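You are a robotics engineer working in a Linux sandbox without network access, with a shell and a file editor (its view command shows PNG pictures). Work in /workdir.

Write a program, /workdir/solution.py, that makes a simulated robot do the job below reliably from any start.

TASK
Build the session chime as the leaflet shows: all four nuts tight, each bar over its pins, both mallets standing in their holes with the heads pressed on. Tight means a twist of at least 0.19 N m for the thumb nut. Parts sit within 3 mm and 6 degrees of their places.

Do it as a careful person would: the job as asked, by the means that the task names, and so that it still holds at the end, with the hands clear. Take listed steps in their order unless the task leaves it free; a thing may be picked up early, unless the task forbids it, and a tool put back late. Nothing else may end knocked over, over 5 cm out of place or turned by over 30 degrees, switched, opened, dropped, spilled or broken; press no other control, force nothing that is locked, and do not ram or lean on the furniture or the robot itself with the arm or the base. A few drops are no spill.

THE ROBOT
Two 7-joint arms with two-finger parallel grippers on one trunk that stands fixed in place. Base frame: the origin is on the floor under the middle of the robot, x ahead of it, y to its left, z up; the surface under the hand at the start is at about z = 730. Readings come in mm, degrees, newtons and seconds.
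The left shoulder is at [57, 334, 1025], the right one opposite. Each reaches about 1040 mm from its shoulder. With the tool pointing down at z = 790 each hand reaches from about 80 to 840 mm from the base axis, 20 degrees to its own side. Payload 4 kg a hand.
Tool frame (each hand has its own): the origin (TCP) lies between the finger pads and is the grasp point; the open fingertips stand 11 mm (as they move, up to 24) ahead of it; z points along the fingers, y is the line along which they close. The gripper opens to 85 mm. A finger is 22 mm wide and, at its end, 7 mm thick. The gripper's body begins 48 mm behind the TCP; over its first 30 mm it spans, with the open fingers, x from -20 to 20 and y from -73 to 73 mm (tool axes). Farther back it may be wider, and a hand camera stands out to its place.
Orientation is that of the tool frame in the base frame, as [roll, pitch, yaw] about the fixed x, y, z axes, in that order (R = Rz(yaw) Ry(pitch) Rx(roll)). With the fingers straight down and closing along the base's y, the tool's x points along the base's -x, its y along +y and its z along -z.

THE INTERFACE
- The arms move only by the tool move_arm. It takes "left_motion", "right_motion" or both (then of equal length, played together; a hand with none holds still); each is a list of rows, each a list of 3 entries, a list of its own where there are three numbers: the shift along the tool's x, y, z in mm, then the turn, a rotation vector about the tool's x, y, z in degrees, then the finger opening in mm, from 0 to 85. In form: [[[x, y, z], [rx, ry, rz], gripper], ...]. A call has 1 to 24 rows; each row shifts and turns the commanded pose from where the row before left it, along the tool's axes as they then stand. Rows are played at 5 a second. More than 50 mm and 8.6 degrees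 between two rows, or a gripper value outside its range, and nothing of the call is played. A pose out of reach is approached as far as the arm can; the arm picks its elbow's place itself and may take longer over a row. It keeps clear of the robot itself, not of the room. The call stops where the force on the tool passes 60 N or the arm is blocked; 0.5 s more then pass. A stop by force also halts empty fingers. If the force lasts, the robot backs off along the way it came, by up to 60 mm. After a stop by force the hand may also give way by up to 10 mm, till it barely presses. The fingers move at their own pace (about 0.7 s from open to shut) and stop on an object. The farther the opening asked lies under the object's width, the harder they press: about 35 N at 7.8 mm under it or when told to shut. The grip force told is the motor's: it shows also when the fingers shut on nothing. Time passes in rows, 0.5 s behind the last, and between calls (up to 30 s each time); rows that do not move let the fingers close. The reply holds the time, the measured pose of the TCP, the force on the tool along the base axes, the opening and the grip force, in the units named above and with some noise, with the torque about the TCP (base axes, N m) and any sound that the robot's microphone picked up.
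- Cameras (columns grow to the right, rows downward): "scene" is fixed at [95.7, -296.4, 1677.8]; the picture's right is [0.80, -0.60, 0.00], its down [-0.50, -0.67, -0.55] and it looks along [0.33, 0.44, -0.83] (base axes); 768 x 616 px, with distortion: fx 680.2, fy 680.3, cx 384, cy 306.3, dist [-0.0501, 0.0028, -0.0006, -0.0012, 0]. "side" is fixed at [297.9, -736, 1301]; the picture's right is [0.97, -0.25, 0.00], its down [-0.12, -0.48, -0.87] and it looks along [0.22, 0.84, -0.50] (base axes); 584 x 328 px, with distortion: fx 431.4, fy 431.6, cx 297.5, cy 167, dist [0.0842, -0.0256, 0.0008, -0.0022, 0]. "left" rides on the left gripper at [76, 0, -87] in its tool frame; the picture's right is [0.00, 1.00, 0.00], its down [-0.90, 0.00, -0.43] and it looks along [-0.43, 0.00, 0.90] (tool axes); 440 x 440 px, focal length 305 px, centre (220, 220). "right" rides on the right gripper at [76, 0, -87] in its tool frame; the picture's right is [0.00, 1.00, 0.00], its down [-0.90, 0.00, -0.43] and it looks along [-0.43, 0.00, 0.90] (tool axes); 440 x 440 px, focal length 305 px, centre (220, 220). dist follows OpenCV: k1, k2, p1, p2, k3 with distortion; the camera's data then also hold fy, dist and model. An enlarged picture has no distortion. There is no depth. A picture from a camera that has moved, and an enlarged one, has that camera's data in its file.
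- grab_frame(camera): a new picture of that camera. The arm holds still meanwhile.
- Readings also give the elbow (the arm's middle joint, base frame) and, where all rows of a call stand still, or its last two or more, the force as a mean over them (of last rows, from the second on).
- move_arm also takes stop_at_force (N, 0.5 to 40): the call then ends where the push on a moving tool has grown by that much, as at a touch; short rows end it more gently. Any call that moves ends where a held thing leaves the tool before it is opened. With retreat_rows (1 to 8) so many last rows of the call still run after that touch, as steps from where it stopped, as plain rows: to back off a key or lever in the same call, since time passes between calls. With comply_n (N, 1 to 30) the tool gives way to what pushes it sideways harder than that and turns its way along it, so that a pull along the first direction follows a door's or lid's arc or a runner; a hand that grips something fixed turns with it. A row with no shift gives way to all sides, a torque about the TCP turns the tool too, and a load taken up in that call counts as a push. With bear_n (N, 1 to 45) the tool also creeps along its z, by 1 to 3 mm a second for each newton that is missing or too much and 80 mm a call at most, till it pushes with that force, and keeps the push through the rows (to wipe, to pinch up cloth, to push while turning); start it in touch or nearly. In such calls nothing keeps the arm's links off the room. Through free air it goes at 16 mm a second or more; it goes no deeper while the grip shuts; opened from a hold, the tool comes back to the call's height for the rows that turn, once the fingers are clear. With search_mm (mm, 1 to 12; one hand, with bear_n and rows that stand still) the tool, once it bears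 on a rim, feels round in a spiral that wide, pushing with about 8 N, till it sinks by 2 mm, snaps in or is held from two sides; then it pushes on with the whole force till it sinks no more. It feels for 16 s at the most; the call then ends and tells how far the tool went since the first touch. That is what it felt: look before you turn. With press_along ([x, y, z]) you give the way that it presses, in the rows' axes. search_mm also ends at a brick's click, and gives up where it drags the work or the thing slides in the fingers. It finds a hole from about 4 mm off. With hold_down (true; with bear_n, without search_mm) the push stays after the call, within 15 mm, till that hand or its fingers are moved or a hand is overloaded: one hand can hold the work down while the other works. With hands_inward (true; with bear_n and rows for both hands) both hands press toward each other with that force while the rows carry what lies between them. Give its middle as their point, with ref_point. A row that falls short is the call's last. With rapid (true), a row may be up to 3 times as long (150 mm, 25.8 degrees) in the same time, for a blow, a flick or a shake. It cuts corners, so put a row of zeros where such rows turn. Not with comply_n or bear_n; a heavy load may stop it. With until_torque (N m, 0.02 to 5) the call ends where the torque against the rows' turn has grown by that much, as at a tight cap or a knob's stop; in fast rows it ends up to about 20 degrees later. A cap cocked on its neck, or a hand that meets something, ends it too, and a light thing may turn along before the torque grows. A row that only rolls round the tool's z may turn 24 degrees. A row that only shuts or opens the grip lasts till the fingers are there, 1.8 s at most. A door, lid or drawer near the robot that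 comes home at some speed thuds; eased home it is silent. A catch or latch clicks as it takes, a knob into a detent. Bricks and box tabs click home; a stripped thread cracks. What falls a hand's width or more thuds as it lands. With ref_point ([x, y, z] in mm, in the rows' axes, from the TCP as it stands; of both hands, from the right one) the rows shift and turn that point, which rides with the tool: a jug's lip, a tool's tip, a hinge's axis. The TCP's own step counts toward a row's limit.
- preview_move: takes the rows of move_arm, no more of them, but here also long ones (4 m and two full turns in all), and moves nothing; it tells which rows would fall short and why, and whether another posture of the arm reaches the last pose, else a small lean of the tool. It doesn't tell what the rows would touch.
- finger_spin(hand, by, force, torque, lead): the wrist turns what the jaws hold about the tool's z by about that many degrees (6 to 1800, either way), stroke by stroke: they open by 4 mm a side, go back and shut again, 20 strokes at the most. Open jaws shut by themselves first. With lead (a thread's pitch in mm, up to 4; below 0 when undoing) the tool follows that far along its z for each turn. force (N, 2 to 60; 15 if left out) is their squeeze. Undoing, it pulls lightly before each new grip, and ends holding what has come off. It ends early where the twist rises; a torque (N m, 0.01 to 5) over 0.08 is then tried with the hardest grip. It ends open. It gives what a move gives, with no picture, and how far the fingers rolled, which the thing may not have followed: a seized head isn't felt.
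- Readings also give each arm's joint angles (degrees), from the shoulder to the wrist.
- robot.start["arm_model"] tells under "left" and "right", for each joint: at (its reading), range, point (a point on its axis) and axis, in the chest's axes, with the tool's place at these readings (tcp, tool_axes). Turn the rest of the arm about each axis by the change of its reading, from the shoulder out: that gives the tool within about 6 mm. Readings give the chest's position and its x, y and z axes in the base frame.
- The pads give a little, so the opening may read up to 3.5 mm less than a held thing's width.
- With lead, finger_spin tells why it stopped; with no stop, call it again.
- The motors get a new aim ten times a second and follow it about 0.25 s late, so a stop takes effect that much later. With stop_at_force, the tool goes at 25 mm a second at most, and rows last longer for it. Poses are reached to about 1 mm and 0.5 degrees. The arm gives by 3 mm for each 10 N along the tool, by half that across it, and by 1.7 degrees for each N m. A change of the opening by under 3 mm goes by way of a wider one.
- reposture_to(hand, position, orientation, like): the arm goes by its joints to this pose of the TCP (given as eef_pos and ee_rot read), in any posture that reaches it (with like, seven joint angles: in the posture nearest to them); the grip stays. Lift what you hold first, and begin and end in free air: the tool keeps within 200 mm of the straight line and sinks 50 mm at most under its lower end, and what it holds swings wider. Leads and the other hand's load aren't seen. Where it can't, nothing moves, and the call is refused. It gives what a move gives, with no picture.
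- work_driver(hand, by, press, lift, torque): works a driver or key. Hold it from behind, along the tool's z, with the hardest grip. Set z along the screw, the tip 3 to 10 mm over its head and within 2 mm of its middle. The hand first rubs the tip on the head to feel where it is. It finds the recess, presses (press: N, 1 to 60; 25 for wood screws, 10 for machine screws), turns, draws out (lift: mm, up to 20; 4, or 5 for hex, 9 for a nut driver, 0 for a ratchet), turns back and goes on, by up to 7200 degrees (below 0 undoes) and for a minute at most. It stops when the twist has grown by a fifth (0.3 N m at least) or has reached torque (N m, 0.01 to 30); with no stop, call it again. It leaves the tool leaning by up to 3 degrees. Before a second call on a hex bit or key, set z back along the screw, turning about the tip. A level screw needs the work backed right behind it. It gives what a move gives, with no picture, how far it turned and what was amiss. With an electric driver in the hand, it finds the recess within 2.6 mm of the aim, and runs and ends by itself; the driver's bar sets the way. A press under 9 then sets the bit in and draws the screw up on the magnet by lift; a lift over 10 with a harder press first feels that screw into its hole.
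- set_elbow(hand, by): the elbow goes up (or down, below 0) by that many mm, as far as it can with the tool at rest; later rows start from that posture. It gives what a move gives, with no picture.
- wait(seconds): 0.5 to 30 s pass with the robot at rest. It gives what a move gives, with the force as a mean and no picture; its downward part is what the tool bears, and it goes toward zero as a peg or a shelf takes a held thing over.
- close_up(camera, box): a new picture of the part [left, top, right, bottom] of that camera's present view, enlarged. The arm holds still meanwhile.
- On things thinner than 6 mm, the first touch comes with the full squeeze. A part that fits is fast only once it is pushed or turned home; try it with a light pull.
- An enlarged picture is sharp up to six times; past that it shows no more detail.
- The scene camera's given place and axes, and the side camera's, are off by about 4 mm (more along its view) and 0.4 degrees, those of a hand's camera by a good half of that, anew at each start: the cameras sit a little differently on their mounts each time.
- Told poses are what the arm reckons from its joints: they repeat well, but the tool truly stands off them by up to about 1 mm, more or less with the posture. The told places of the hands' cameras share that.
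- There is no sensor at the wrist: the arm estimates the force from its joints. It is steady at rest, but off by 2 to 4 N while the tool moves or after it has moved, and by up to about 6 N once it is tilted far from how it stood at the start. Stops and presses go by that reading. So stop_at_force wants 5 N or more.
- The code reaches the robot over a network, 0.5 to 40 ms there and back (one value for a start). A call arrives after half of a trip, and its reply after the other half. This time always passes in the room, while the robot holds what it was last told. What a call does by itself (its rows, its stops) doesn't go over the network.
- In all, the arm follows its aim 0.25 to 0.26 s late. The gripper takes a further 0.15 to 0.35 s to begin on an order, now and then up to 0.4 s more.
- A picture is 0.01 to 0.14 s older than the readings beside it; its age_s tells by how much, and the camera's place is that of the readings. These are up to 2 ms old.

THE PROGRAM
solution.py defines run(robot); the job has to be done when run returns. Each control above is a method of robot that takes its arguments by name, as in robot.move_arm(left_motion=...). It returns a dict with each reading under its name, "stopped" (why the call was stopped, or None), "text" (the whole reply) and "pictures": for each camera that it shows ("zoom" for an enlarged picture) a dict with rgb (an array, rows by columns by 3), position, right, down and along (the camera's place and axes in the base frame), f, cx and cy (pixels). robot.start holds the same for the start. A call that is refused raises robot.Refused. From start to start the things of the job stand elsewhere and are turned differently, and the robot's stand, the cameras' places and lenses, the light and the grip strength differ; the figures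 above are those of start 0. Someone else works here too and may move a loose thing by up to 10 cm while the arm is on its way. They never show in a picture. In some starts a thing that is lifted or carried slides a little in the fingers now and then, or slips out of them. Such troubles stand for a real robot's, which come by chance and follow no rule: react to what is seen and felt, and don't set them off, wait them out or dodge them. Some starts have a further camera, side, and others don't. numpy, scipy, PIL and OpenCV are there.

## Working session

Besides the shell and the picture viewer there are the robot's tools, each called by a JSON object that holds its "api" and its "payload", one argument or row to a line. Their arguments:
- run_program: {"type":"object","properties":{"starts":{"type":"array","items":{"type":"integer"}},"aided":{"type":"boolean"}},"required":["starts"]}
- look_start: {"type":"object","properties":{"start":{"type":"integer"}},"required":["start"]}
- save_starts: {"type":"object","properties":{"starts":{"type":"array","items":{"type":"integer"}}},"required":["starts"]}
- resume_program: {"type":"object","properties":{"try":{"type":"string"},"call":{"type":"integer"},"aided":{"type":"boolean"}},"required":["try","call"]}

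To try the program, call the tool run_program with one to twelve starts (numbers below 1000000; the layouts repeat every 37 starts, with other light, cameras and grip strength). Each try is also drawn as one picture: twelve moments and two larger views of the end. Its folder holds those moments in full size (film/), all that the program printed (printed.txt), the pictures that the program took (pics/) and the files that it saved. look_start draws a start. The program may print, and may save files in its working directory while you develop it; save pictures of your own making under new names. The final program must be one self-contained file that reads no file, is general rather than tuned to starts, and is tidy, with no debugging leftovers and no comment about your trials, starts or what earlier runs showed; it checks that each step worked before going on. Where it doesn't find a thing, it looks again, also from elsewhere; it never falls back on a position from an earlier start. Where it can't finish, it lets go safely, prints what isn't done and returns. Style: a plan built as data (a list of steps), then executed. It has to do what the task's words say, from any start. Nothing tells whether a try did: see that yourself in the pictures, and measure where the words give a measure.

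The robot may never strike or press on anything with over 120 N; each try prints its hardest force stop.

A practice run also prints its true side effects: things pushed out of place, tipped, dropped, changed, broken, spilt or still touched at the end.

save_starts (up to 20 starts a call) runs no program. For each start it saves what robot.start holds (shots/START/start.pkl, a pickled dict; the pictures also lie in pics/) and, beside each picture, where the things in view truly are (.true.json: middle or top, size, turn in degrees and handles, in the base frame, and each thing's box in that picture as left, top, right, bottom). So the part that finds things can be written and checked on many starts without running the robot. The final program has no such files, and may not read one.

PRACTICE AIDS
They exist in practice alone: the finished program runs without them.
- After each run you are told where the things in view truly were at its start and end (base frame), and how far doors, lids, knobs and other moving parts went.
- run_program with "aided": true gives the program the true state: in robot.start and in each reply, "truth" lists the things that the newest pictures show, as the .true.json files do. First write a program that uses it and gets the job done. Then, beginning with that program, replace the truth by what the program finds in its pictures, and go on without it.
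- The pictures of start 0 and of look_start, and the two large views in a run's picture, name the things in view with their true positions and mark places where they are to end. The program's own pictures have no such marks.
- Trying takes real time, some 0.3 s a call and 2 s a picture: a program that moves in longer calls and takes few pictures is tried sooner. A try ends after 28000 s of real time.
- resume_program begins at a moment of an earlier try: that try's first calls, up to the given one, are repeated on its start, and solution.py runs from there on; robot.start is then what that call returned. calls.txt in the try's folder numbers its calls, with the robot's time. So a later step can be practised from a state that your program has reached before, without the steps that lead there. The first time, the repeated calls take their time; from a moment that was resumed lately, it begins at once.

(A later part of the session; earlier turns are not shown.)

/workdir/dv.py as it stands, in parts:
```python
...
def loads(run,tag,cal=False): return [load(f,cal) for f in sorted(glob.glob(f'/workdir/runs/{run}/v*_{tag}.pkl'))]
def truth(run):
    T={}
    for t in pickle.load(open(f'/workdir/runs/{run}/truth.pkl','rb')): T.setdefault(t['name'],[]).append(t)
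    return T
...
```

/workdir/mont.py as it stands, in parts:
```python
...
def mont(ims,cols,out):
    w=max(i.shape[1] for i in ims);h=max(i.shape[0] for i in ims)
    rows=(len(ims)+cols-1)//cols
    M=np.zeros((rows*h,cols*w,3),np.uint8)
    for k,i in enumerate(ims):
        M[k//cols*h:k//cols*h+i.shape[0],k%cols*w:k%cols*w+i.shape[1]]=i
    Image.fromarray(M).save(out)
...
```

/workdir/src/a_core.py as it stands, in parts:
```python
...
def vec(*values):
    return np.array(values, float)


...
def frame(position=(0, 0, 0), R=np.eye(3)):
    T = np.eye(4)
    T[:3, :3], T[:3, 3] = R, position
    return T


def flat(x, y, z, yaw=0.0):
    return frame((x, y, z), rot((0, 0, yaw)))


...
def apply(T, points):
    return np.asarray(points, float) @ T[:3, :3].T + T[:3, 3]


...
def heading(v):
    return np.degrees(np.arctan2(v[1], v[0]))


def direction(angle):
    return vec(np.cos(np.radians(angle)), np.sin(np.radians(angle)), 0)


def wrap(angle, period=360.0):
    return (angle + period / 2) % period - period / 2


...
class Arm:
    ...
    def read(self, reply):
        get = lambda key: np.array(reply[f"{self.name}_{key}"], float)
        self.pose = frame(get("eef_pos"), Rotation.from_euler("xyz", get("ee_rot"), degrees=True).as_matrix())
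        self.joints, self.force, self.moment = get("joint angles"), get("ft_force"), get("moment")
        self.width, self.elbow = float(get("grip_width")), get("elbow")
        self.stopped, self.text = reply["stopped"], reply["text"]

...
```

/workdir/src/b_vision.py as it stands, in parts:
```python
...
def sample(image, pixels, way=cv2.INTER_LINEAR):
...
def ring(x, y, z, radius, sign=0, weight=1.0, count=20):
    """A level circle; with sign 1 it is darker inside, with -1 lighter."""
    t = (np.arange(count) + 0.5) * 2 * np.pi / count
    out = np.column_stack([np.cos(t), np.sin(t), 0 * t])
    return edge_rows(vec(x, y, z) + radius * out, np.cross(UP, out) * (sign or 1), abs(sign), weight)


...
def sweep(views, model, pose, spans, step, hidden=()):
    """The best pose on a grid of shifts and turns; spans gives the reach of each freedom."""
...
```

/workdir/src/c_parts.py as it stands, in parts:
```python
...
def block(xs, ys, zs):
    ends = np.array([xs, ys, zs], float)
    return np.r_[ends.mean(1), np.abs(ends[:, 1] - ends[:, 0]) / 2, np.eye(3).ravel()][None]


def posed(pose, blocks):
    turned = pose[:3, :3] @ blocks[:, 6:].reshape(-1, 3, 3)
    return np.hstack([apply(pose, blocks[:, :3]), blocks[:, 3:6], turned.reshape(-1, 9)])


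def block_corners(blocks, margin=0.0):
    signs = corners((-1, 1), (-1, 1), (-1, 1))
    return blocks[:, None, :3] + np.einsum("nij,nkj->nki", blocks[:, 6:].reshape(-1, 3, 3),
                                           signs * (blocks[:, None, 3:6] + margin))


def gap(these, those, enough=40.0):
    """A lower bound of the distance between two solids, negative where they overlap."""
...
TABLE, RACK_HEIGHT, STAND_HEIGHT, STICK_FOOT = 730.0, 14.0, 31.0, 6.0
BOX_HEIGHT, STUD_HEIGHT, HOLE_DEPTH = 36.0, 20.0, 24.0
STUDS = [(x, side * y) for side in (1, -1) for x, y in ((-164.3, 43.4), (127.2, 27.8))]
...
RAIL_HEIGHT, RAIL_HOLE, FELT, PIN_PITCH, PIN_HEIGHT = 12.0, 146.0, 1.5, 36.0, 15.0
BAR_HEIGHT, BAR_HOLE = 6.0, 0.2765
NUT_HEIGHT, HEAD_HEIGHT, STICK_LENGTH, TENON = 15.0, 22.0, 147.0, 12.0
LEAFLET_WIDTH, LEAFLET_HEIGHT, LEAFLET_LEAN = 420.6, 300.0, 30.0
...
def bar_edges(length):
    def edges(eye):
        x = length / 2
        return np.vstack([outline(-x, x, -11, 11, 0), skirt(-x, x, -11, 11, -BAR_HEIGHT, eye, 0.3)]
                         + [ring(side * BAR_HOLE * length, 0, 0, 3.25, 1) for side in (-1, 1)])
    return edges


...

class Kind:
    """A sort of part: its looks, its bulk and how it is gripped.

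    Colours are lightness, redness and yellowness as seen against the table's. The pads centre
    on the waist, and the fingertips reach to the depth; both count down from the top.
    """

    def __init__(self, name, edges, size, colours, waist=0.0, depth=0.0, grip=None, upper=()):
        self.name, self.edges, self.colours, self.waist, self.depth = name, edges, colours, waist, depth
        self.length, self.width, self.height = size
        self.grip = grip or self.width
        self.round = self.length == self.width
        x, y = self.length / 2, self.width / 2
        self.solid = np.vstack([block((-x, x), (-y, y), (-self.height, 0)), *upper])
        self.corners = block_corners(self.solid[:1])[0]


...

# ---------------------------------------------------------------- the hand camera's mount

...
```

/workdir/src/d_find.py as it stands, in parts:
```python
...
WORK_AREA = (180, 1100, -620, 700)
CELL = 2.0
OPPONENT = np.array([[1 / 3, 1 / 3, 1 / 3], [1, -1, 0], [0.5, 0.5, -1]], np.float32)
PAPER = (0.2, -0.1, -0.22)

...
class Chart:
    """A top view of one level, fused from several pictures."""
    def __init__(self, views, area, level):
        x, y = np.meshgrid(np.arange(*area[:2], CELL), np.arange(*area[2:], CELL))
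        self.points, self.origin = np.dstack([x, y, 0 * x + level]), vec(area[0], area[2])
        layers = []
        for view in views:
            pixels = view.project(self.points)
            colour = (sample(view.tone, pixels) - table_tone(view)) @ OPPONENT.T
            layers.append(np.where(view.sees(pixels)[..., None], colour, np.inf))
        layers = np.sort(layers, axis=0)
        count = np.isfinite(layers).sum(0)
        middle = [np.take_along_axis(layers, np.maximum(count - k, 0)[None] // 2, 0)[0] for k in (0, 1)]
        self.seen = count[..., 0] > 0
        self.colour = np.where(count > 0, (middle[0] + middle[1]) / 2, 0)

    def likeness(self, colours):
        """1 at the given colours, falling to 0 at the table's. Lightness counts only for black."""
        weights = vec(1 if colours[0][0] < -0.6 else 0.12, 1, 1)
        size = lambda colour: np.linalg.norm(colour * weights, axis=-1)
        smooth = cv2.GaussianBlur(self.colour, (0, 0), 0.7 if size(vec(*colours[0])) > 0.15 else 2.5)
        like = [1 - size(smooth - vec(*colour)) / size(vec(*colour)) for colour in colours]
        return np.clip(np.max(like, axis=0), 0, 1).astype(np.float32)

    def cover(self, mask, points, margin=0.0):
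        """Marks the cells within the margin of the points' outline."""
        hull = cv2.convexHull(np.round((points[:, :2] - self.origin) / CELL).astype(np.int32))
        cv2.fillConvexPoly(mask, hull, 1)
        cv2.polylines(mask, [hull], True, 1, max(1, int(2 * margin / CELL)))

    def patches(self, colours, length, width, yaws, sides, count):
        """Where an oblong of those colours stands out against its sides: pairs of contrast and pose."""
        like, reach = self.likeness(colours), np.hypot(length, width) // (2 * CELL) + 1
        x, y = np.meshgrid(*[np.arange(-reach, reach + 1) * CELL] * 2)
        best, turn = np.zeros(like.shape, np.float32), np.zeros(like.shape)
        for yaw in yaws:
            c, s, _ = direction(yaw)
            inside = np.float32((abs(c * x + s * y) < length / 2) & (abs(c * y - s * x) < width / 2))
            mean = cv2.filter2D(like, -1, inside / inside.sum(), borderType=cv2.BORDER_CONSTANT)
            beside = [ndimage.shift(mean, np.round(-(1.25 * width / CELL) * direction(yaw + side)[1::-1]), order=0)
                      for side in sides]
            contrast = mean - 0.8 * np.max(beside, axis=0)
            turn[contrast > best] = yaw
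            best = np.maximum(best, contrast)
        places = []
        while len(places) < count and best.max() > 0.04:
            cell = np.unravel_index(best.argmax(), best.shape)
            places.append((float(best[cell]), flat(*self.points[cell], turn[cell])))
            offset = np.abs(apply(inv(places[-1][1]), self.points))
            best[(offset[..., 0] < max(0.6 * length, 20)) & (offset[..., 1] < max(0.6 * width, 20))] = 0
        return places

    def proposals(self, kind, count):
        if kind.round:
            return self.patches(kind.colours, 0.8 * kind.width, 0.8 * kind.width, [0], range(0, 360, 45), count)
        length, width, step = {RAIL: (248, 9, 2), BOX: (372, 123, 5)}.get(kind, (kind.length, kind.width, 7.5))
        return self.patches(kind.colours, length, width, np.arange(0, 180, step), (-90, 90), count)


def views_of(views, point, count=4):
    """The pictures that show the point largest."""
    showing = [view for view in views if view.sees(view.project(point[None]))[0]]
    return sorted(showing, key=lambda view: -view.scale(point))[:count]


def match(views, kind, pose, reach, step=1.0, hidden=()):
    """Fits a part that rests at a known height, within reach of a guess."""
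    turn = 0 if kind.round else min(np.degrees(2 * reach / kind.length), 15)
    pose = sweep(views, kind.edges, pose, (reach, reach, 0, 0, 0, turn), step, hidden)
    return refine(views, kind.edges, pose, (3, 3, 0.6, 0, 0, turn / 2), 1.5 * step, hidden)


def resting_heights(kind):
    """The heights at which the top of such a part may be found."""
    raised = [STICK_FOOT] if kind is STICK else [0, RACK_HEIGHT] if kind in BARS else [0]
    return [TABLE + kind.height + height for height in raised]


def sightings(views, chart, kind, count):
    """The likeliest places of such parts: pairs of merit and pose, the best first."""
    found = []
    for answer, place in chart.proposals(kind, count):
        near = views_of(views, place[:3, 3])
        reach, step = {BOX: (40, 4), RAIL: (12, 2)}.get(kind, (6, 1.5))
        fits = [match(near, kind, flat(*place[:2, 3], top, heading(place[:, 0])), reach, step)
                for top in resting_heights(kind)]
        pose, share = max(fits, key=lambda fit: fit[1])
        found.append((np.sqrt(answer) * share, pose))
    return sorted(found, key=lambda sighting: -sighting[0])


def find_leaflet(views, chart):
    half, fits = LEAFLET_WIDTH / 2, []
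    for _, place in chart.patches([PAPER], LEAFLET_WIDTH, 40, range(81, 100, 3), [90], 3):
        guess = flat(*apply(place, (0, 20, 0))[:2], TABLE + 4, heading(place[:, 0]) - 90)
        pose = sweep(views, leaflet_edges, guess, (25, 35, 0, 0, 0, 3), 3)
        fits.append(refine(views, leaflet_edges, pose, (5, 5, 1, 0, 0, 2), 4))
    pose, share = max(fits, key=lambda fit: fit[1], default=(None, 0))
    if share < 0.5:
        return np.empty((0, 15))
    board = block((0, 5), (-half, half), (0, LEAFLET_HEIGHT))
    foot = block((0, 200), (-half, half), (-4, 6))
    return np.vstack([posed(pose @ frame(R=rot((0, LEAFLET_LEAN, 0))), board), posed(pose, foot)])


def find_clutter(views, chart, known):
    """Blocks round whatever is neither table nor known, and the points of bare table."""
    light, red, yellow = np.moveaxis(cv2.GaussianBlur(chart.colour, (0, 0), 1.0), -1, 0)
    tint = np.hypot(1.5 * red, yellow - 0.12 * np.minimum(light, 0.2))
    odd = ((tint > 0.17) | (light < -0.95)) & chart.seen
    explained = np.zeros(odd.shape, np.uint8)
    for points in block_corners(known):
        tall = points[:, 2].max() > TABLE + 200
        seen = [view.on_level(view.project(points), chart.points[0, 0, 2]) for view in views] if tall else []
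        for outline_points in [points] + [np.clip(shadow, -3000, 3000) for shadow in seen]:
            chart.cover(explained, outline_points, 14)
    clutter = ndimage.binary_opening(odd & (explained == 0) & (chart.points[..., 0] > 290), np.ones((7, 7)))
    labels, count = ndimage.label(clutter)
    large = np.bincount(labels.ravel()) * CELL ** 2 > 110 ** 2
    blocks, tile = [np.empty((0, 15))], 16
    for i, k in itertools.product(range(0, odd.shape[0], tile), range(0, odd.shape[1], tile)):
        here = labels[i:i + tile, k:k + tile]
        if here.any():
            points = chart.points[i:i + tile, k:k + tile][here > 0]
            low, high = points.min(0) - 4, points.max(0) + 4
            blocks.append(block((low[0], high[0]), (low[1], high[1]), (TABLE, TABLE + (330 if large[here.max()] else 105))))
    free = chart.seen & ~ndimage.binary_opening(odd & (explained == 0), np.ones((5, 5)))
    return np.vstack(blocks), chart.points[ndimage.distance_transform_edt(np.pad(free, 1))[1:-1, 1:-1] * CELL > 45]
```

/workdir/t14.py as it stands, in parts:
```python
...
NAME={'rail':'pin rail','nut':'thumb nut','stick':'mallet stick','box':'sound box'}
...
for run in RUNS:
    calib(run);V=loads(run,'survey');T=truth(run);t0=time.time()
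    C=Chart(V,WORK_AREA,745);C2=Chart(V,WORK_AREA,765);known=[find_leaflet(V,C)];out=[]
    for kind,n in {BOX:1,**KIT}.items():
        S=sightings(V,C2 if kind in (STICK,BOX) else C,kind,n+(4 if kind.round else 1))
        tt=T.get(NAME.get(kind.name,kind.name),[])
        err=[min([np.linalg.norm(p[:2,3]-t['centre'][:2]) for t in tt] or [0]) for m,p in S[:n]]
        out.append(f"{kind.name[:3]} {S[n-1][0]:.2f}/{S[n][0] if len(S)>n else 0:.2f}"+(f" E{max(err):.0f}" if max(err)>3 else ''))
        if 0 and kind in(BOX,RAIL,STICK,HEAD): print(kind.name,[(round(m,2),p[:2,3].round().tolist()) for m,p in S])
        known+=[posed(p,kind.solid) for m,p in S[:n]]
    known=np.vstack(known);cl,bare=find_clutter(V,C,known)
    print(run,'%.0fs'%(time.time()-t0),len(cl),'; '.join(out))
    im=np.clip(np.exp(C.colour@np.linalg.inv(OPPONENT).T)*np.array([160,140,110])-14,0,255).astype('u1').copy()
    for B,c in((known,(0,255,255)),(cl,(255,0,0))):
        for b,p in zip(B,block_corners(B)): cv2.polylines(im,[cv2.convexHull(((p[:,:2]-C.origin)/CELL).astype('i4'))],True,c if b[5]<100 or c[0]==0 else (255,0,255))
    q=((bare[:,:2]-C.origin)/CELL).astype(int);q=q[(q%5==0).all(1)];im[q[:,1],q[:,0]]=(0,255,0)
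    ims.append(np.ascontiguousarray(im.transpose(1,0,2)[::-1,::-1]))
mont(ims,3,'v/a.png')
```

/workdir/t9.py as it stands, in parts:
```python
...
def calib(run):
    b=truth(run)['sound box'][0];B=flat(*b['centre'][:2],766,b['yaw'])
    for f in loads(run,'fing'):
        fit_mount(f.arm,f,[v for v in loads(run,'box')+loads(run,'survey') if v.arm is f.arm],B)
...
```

View /workdir/v/a.png

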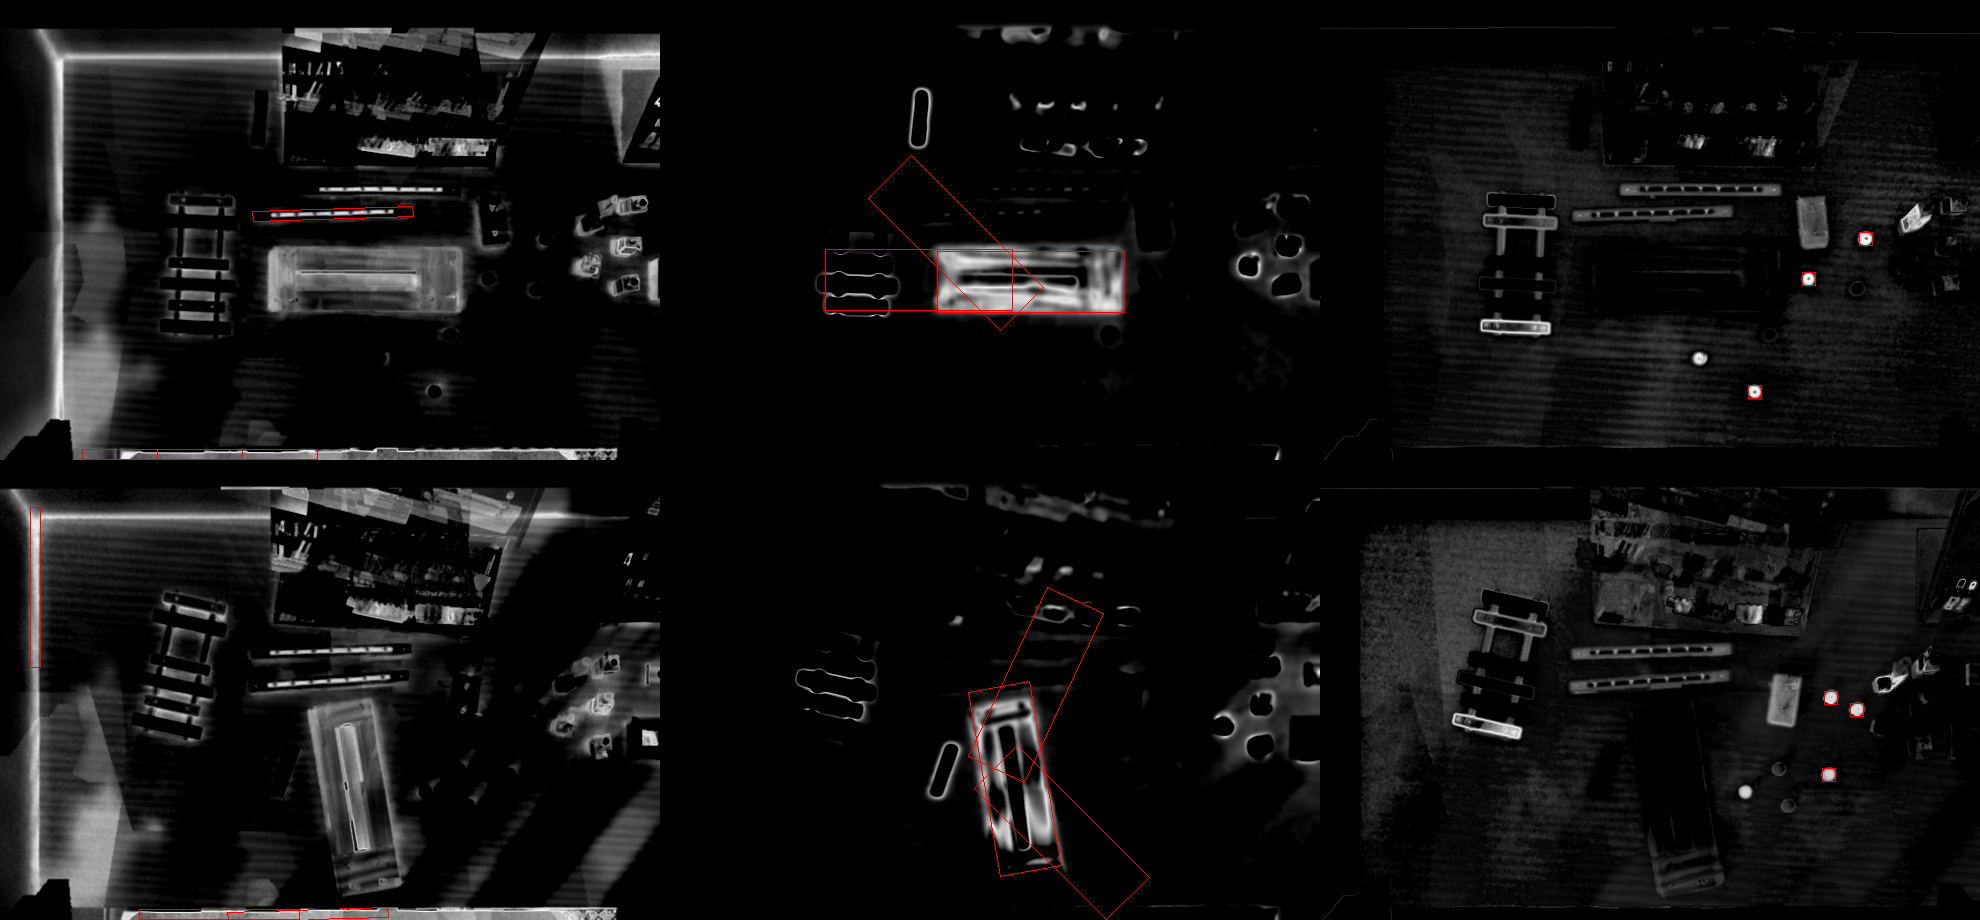

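```bash
cd /workdir && python3 - <<'E'
s=open('src/c_parts.py').read()
a=s.index('class Kind:');b=s.index('# ---------------------------------------------------------------- the hand camera')
s=s[:a]+'''# Colours are lightness, redness and yellowness as seen against the table's. A colour test
# gives about 1 for the part and 0 for the table.

def coloured(*colour, lightness=0.12):
    size = lambda c: np.linalg.norm(c * vec(lightness, 1, 1), axis=-1)
    return lambda seen: 1 - size(seen - vec(*colour)) / size(vec(*colour))


def walnut(seen):
    tint = cv2.GaussianBlur(seen, (0, 0), 2) @ vec(0, 1.5, -1)
    return np.minimum(tint / 0.13, 3 - tint / 0.13) * (seen[..., 1] > -0.06)


def brass(seen):
    return np.maximum(coloured(0.2, 0.07, 0.57)(seen), seen[..., 0] / 0.6)


class Kind:
    """A sort of part: its looks, its bulk and how it is gripped.

    The pads centre on the waist and the fingertips reach to the depth; both count from the top.
    """

    def __init__(self, name, edges, size, colour, waist=0.0, depth=0.0, grip=None, upper=()):
        self.name, self.edges, self.colour, self.waist, self.depth = name, edges, colour, waist, depth
        self.length, self.width, self.height = size
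        self.grip = grip or self.width
        self.round = self.length == self.width
        x, y = self.length / 2, self.width / 2
        self.solid = np.vstack([block((-x, x), (-y, y), (-self.height, 0)), *upper])
        self.corners = block_corners(self.solid[:1])[0]


BAR_COLOURS = {"red": (-0.28, 0.81, 0.32), "orange": (-0.2, 0.51, 1.03), "yellow": (0.08, 0.04, 0.94),
               "green": (-0.46, -0.86, 0.06), "blue": (-0.26, -0.49, -1.07), "purple": (-0.09, 0.28, -0.66),
               "pink": (0.24, 0.39, -0.19)}
BARS = [Kind(f"{name} bar", bar_edges(150 - 7 * i), (150 - 7 * i, 22, BAR_HEIGHT), coloured(*colour), 3, 7)
        for i, (name, colour) in enumerate(BAR_COLOURS.items())]
BOX = Kind("box", box_edges, (372.4, 123.4, BOX_HEIGHT), walnut,
           upper=[block((x - 3, x + 3), (y - 3, y + 3), (0, STUD_HEIGHT)) for x, y in STUDS])
RAIL = Kind("rail", rail_edges, (320, 20, RAIL_HEIGHT), coloured(-0.76, -0.11, -0.21, lightness=0.6), 6, 9.5,
            upper=[block((x - 2.5, x + 2.5), (-2.5, 2.5), (0, PIN_HEIGHT)) for x in PIN_PITCH * np.arange(-3, 4)])
NUT = Kind("nut", nut_edges, (25, 25, NUT_HEIGHT), brass, 5, 11)
STICK = Kind("stick", stick_edges, (11, 11, STICK_LENGTH), coloured(-1.1, -0.07, -0.15, lightness=1), 26, 44, 8.7)
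HEAD = Kind("head", head_edges, (26.6, 26.6, HEAD_HEIGHT), coloured(0.3, -0.1, -0.24), 9, 18)
KIT = {RAIL: 2, NUT: 4, **dict.fromkeys(BARS, 1), STICK: 2, HEAD: 2}


class Part:
    def __init__(self, kind, pose):
        self.kind, self.pose = kind, pose

    @property
    def solid(self):
        return posed(self.pose, self.kind.solid)


'''+s[b:]
open('src/c_parts.py','w').write(s)

s=open('src/d_find.py').read()
a=s.index('    def likeness');b=s.index('    def cover')
s=s[:a]+s[b:]
s=s.replace('''        self.colour = np.where(count > 0, (middle[0] + middle[1]) / 2, 0)
''','''        self.colour = cv2.GaussianBlur(np.where(count > 0, (middle[0] + middle[1]) / 2, 0), (0, 0), 0.7)
        light, red, yellow = np.moveaxis(self.colour, -1, 0)
        self.odd = (np.hypot(1.5 * red, yellow - 0.12 * np.minimum(light, 0.2)) > 0.17) | (light < -0.95)

    def bare_round(self, point, radius):
        """The share of bare table on a circle."""
        circle = apply(frame(point), ring(0, 0, 0, radius)[:, :3])
        return sample(np.float32(self.seen & ~self.odd), (circle[:, :2] - self.origin) / CELL).mean()
''')
s=s.replace('def patches(self, colours,','def patches(self, test,').replace('an oblong of those colours stands','an oblong that passes the colour test stands')
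s=s.replace('like, reach = self.likeness(colours), np','like, reach = np.float32(np.clip(test(self.colour), 0, 1)), np')
s=s.replace('''            beside = [ndimage.shift(mean, np.round(-(1.25 * width / CELL) * direction(yaw + side)[1::-1]), order=0)
                      for side in sides]''','''            beside = [np.roll(mean, np.round(-1.25 * width / CELL * direction(yaw + side)[:2]).astype(int), (1, 0))
                      for side in sides]''')
s=s.replace('contrast = mean - 0.8 * np.max(beside, axis=0)','contrast = mean - np.max(beside, axis=0)')
s=s.replace('kind.colours','kind.colour').replace('PAPER = (0.2, -0.1, -0.22)','PAPER = coloured(0.2, -0.1, -0.22)').replace('[PAPER]','PAPER')
a=s.index('def sightings');b=s.index('def find_leaflet')
s=s[:a]+'''def find_box(views):
    """The box's pose; which end is which is left open."""
    fits = []
    for _, place in Chart(views, WORK_AREA, TABLE + BOX_HEIGHT).proposals(BOX, 2):
        for flip in (0, 180):
            near = views_of(views, place[:3, 3], 5)
            pose = sweep(near, box_edges, place @ flat(0, 0, 0, flip), (60, 28, 0, 0, 0, 8), 4)
            fits.append(match(near, BOX, pose, 8, 2))
    return max(fits, key=lambda fit: fit[1], default=(None, 0))


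def find_parts(views, area, wanted, taken):
    """Looks for as many parts of each kind as are wanted, except inside the blocks that are taken."""
    low = Chart(views, area, TABLE + 15)
    sightings = []
    for kind, count in wanted.items():
        chart = Chart(views, area, TABLE + STAND_HEIGHT + 4) if kind is STICK else low
        for contrast, place in chart.proposals(kind, count + (1 if kind in BARS else 6)):
            near = views_of(views, place[:3, 3])
            reach, step = (12, 2) if kind is RAIL else (6, 1.5)
            fits = [match(near, kind, flat(*place[:2, 3], top, heading(place[:, 0])), reach, step)
                    for top in resting_heights(kind)]
            pose, share = max(fits, key=lambda fit: fit[1])
            alone = 0.6 + 0.4 * low.bare_round(pose[:3, 3], 26) if kind in (NUT, HEAD) else 1
            sightings.append((share * alone * contrast ** 0.3, Part(kind, pose)))
    parts = []
    for merit, part in sorted(sightings, key=lambda sighting: -sighting[0]):
        others = np.vstack([taken] + [other.solid for other in parts])
        missing = wanted[part.kind] - sum(other.kind is part.kind for other in parts)
        if merit > 0.3 and missing and gap(part.solid[:1], others) > -4:
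            parts.append(part)
            part.merit = merit  # dev
    find_parts.all = sightings  # dev
    return parts, low


'''+s[b:]
s=s.replace('''    light, red, yellow = np.moveaxis(cv2.GaussianBlur(chart.colour, (0, 0), 1.0), -1, 0)
    tint = np.hypot(1.5 * red, yellow - 0.12 * np.minimum(light, 0.2))
    odd = ((tint > 0.17) | (light < -0.95)) & chart.seen
''','''    odd = chart.odd & chart.seen
''')
open('src/d_find.py','w').write(s)
s=open('t14.py').read()
a=s.index('    calib(run)');b=s.index('    im=np.clip')
s=s[:a]+'''    V=loads(run,'survey');T=truth(run);t0=time.time()
    B,sh=find_box(V);b=T['sound box'][0];out=[f"box {sh:.2f} E{np.linalg.norm(B[:2,3]-b['centre'][:2]):.0f} {wrap(heading(B[:,0])-b['yaw']):.0f}"]
    calib(run);parts,C=find_parts(V,WORK_AREA,KIT,posed(B,BOX.solid))
    for kind,n in KIT.items():
        P=[p for p in parts if p.kind is kind];tt=T.get(NAME.get(kind.name,kind.name),[])
        err=max([min([np.linalg.norm(p.pose[:2,3]-t['centre'][:2]) for t in tt] or [0]) for p in P] or [99])
        rest=max([m for m,p in find_parts.all if p.kind is kind and all(gap(p.solid[:1],q.solid)>-4 for q in parts)] or [0])
        out.append(f"{kind.name[:3]} {min([p.merit for p in P] or [0]):.2f}/{rest:.2f}"+(f" E{err:.0f}" if err>3 else '')+(' MISSING' if len(P)<n else ''))
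    known=np.vstack([find_leaflet(V,C),posed(B,BOX.solid)]+[p.solid for p in parts]);cl,bare=find_clutter(V,C,known)
    print(run,'%.0fs'%(time.time()-t0),len(cl),'; '.join(out))
'''+s[b:]
open('t14.py','w').write(s)
E
python3 t14.py
```

```text
009_start1 18s 132 box 0.51 E3 -0; rai 0.63/0.24; nut 0.86/0.28; red 0.82/0.00; ora 0.80/0.00; yel 0.85/0.00; gre 0.84/0.00; blu 0.84/0.00; pur 0.90/0.00; pin 0.85/0.00; sti 0.63/0.24; hea 0.61/0.37
009_start4 15s 166 box 0.58 E2 -0; rai 0.64/0.26; nut 0.85/0.26; red 0.85/0.00; ora 0.81/0.00; yel 0.91/0.00; gre 0.83/0.00; blu 0.86/0.00; pur 0.88/0.00; pin 0.83/0.00; sti 0.66/0.30; hea 0.60/0.24
009_start5 18s 162 box 0.72 E0 -0; rai 0.57/0.24; nut 0.70/0.28; red 0.85/0.00; ora 0.76/0.00; yel 0.88/0.00; gre 0.81/0.00; blu 0.88/0.00; pur 0.89/0.00; pin 0.88/0.00; sti 0.67/0.24; hea 0.56/0.20
009_start7 18s 184 box 0.49 E1 -0; rai 0.57/0.24; nut 0.80/0.25; red 0.82/0.00; ora 0.77/0.62; yel 0.90/0.00; gre 0.79/0.00; blu 0.86/0.00; pur 0.87/0.00; pin 0.74/0.00; sti 0.67/0.29; hea 0.58/0.27
009_start8 17s 138 box 0.75 E2 -0; rai 0.57/0.24; nut 0.82/0.33; red 0.72/0.00; ora 0.79/0.00; yel 0.83/0.00; gre 0.80/0.00; blu 0.79/0.26; pur 0.86/0.00; pin 0.87/0.00; sti 0.53/0.20; hea 0.62/0.39
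009_start11 16s 190 box 0.74 E1 0; rai 0.53/0.25 MISSING; nut 0.73/0.25; red 0.76/0.00; ora 0.76/0.00; yel 0.87/0.00; gre 0.78/0.00; blu 0.81/0.00; pur 0.85/0.00; pin 0.85/0.00; sti 0.67/0.22; hea 0.52/0.24
009_start17 18s 159 box 0.65 E1 -0; rai 0.55/0.26; nut 0.85/0.25; red 0.80/0.00; ora 0.77/0.00; yel 0.88/0.00; gre 0.79/0.00; blu 0.83/0.00; pur 0.85/0.00; pin 0.85/0.00; sti 0.66/0.21; hea 0.65/0.23
009_start18 16s 167 box 0.58 E2 -0; rai 0.64/0.27 MISSING; nut 0.74/0.17; red 0.85/0.00; ora 0.87/0.00; yel 0.86/0.00; gre 0.84/0.00; blu 0.85/0.00; pur 0.88/0.00; pin 0.93/0.00; sti 0.63/0.25; hea 0.55/0.30
```

```bash
cd /workdir && cat > t15.py <<'E'
from t9 import *
for run,k in (('009_start7',BARS[1]),('009_start11',RAIL),('009_start18',RAIL)):
    calib(run);V=loads(run,'survey');parts,C=find_parts(V,WORK_AREA,{k:KIT[k]},np.empty((0,15)))
    print([(round(float(m),2),p.pose[:3,3].round().tolist(),round(heading(p.pose[:,0]))) for m,p in find_parts.all]);print([(round(a,2),p[:2,3].tolist()) for a,p in C.proposals(k,8)])
    print([(t['centre'],t['yaw']) for t in truth(run)['pin rail']])
E
python3 t15.py
```

```text
[(0.77, [655.0, 297.0, 749.0], 87), (0.61, [445.0, 313.0, 736.0], 87)]
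[(0.67, [656.0, 300.0]), (0.49, [446.0, 308.0]), (0.28, [660.0, 214.0]), (0.28, [658.0, 386.0]), (0.25, [530.0, 310.0]), (0.23, [642.0, -446.0]), (0.22, [636.0, 230.0]), (0.22, [678.0, 372.0])]
[([673.0, 34.0, 743.0], -88.0), ([721.0, -62.0, 743.0], -90.0)]
[(0.23, [191.0, 331.0, 742.0], 90), (0.17, [190.0, 94.0, 742.0], 90), (0.25, [987.0, 412.0, 742.0], 90), (0.15, [828.0, 628.0, 742.0], -1), (0.25, [193.0, -329.0, 742.0], 90), (0.53, [658.0, 42.0, 742.0], 94), (0.16, [649.0, 628.0, 742.0], 2), (0.18, [203.0, -161.0, 742.0], 92)]
[(0.49, [190.0, 332.0]), (0.47, [190.0, 82.0]), (0.33, [986.0, 406.0]), (0.32, [840.0, 628.0]), (0.32, [192.0, -314.0]), (0.31, [658.0, 40.0]), (0.29, [636.0, 628.0]), (0.29, [192.0, -164.0])]
[([657.0, 41.0, 743.0], -86.0), ([718.0, 37.0, 743.0], -88.0)]
[(0.22, [193.0, 81.0, 742.0], 90), (0.25, [192.0, -216.0, 742.0], 90), (0.26, [193.0, 251.0, 742.0], 90), (0.64, [590.0, 32.0, 742.0], 94), (0.28, [192.0, -382.0, 742.0], 90), (0.21, [193.0, 395.0, 742.0], 90), (0.17, [847.0, 581.0, 742.0], 2), (0.24, [988.0, 441.0, 742.0], 90)]
[(0.5, [190.0, 76.0]), (0.5, [190.0, -220.0]), (0.47, [190.0, 254.0]), (0.46, [590.0, 32.0]), (0.43, [190.0, -370.0]), (0.38, [190.0, 404.0]), (0.37, [858.0, 582.0]), (0.37, [988.0, 440.0])]
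[([589.0, 32.0, 743.0], -86.0), ([705.0, -103.0, 743.0], -92.0)]
```

View /workdir/v/a.png

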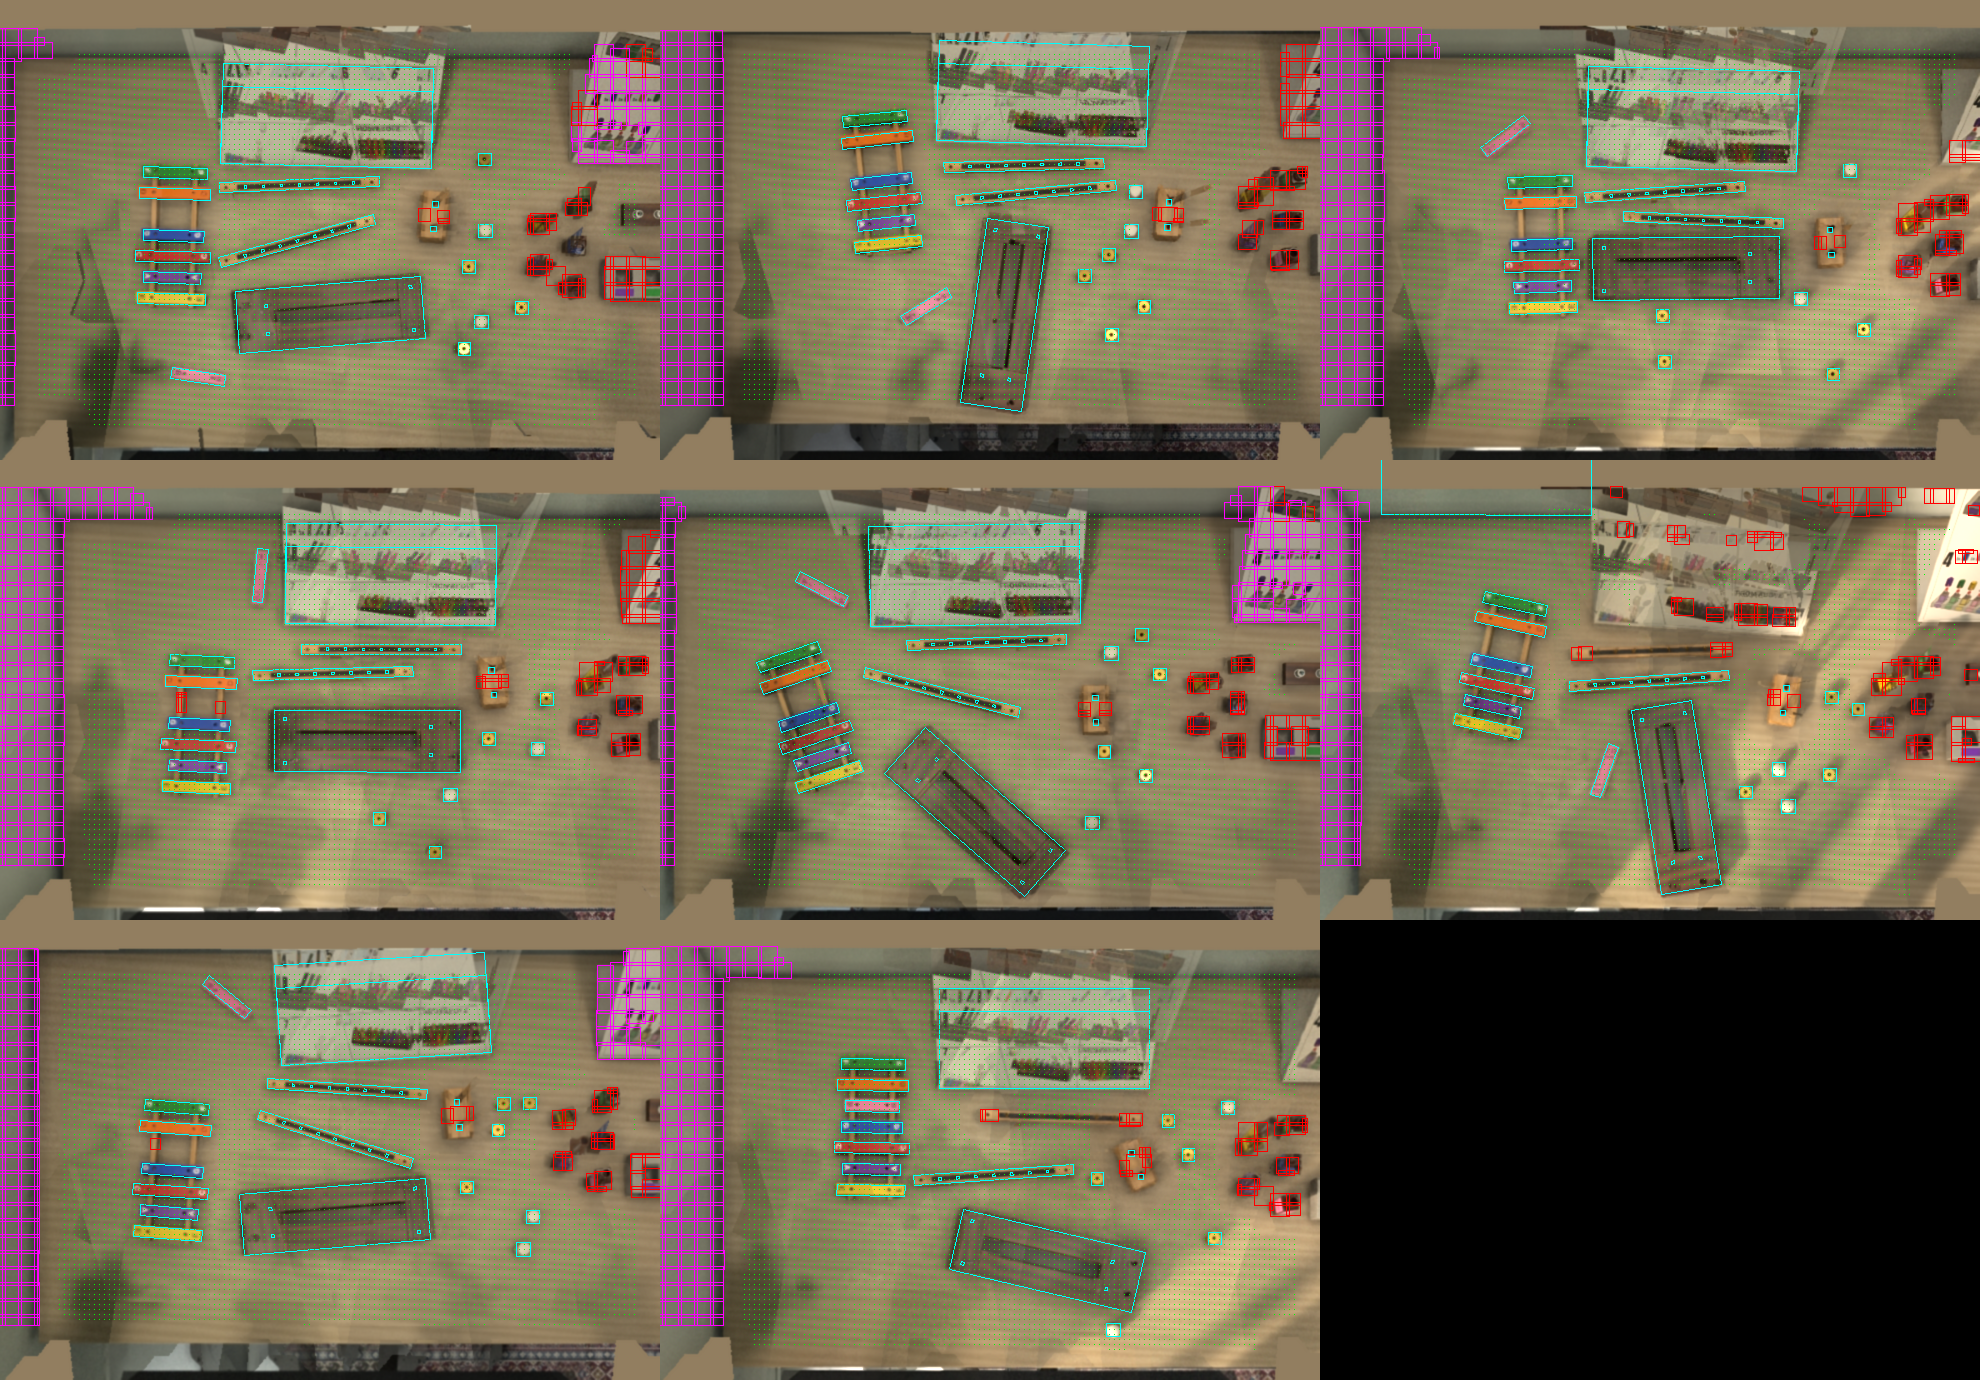

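```bash
cd /workdir && python3 - <<'E'
s=open('src/c_parts.py').read()
s=s.replace('''def brass(seen):''','''def dark_spot(seen, size=11):
    return cv2.morphologyEx(seen[..., 0], cv2.MORPH_BLACKHAT, np.ones((size, size), np.uint8)) / 0.8


def felt_on_wood(seen):
    return np.minimum(dark_spot(seen), cv2.dilate(seen[..., 2], np.ones((7, 7), np.uint8)) / 0.14)


def paper(seen):
    return np.maximum(coloured(0.2, -0.1, -0.22)(seen), (0.3 * seen[..., 0] - seen[..., 2]) / 0.25)


def brass(seen):''')
s=s.replace('coloured(-0.76, -0.11, -0.21, lightness=0.6)','felt_on_wood').replace('coloured(-1.1, -0.07, -0.15, lightness=1)','dark_spot')
s=s.replace('def coloured(*colour, lightness=0.12):','def coloured(*colour):').replace('vec(lightness, 1, 1)','vec(0.12, 1, 1)')
s=s.replace('def dark_spot(seen, size=11):','def dark_spot(seen):').replace('np.ones((size, size), np.uint8)','np.ones((11, 11), np.uint8)')
s+='''

def supports(parts):
    """The rack under the bars and the stand round the sticks."""
    blocks = [np.empty((0, 15))]
    for part in parts:
        if part.kind in BARS and part.pose[2, 3] > TABLE + RACK_HEIGHT:
            for x in BAR_HOLE * part.kind.length * vec(-1, 1):
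                blocks.append(posed(part.pose, block((x - 7, x + 7), (-44, 44), (-BAR_HEIGHT - RACK_HEIGHT, -BAR_HEIGHT))))
                blocks.append(posed(part.pose, block((x - 2.5, x + 2.5), (-2.5, 2.5), (-BAR_HEIGHT, 3))))
    sticks = [part.pose[:3, 3] for part in parts if part.kind is STICK]
    for a, b in zip(sticks, sticks[::-1]):
        blocks.append(posed(flat(*a[:2], TABLE, heading(b - a)), block((-27, 27), (-26, 26), (0, STAND_HEIGHT))))
    return np.vstack(blocks)
'''
open('src/c_parts.py','w').write(s)
s=open('src/d_find.py').read()
s=s.replace('PAPER = coloured(0.2, -0.1, -0.22)\n','').replace('patches(PAPER, LEAFLET_WIDTH, 40, range(81, 100, 3), [90], 3)','patches(paper, LEAFLET_WIDTH, 40, range(81, 100, 3), [90], 7)')
s=s.replace('''        self.odd = (np.hypot(1.5 * red, yellow - 0.12 * np.minimum(light, 0.2)) > 0.17) | (light < -0.95)''','''        busy = cv2.blur(np.abs(light - cv2.blur(light, (7, 7))), (5, 5))
        self.odd = (np.hypot(1.5 * red, yellow - 0.14 * light) > 0.17) | (light < -0.95) | (busy > 0.09)''')
s=s.replace('''missing and gap(part.solid[:1], others) > -4:''','''missing and gap(posed(part.pose, block((-4, 4), (-4, 4), (-20, 20))), others) > 0:''')
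s=s.replace('np.ones((7, 7)))\n    labels','np.ones((8, 8)))\n    labels').replace('points.min(0) - 4, points.max(0) + 4','points.min(0) - 3, points.max(0) + 3').replace('outline_points, 14)','outline_points, 16)')
s=s.replace('pose[:3, 3], 26)','pose[:3, 3], 29)')
open('src/d_find.py','w').write(s)
s=open('t14.py').read()
s=s.replace('posed(B,BOX.solid)]+','posed(B,BOX.solid),supports(parts)]+').replace("all(gap(p.solid[:1],q.solid)>-4 for q in parts)","all(gap(posed(p.pose, block((-4, 4), (-4, 4), (-20, 20))),q.solid)>0 for q in parts)")
s=s.replace("q=q[(q%5==0).all(1)]","q=q[(q%10==0).all(1)]").replace("mont(ims,3,","mont([cv2.resize(i,None,fx=.75,fy=.75,interpolation=cv2.INTER_AREA) for i in ims],4,")
open('t14.py','w').write(s)
E
python3 t14.py | sed 's/; red.*; pin/; pin/'
```

```text
009_start1 22s 145 box 0.51 E3 -0; rai 0.68/0.14; nut 0.86/0.26; pin 0.85/0.22; sti 0.69/0.26; hea 0.61/0.34
009_start4 21s 171 box 0.58 E2 -0; rai 0.65/0.17; nut 0.85/0.26; pin 0.83/0.26; sti 0.71/0.22; hea 0.60/0.24
009_start5 23s 166 box 0.72 E0 -0; rai 0.71/0.21; nut 0.70/0.09; pin 0.88/0.28; sti 0.69/0.30; hea 0.56/0.19
009_start7 22s 175 box 0.49 E1 -0; rai 0.65/0.21; nut 0.80/0.25; pin 0.74/0.17; sti 0.69/0.34; hea 0.58/0.26
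009_start8 20s 143 box 0.75 E2 -0; rai 0.63/0.18; nut 0.82/0.28; pin 0.87/0.27; sti 0.69/0.25 MISSING; hea 0.62/0.38
009_start11 19s 163 box 0.74 E1 0; rai 0.63/0.15; nut 0.73/0.23; pin 0.85/0.26; sti 0.70/0.27; hea 0.52/0.23
009_start17 21s 156 box 0.65 E1 -0; rai 0.62/0.15; nut 0.85/0.25; pin 0.85/0.18; sti 0.69/0.22; hea 0.65/0.23
009_start18 22s 157 box 0.58 E2 -0; rai 0.58/0.11; nut 0.74/0.17; pin 0.93/0.26; sti 0.64/0.28; hea 0.55/0.27
```

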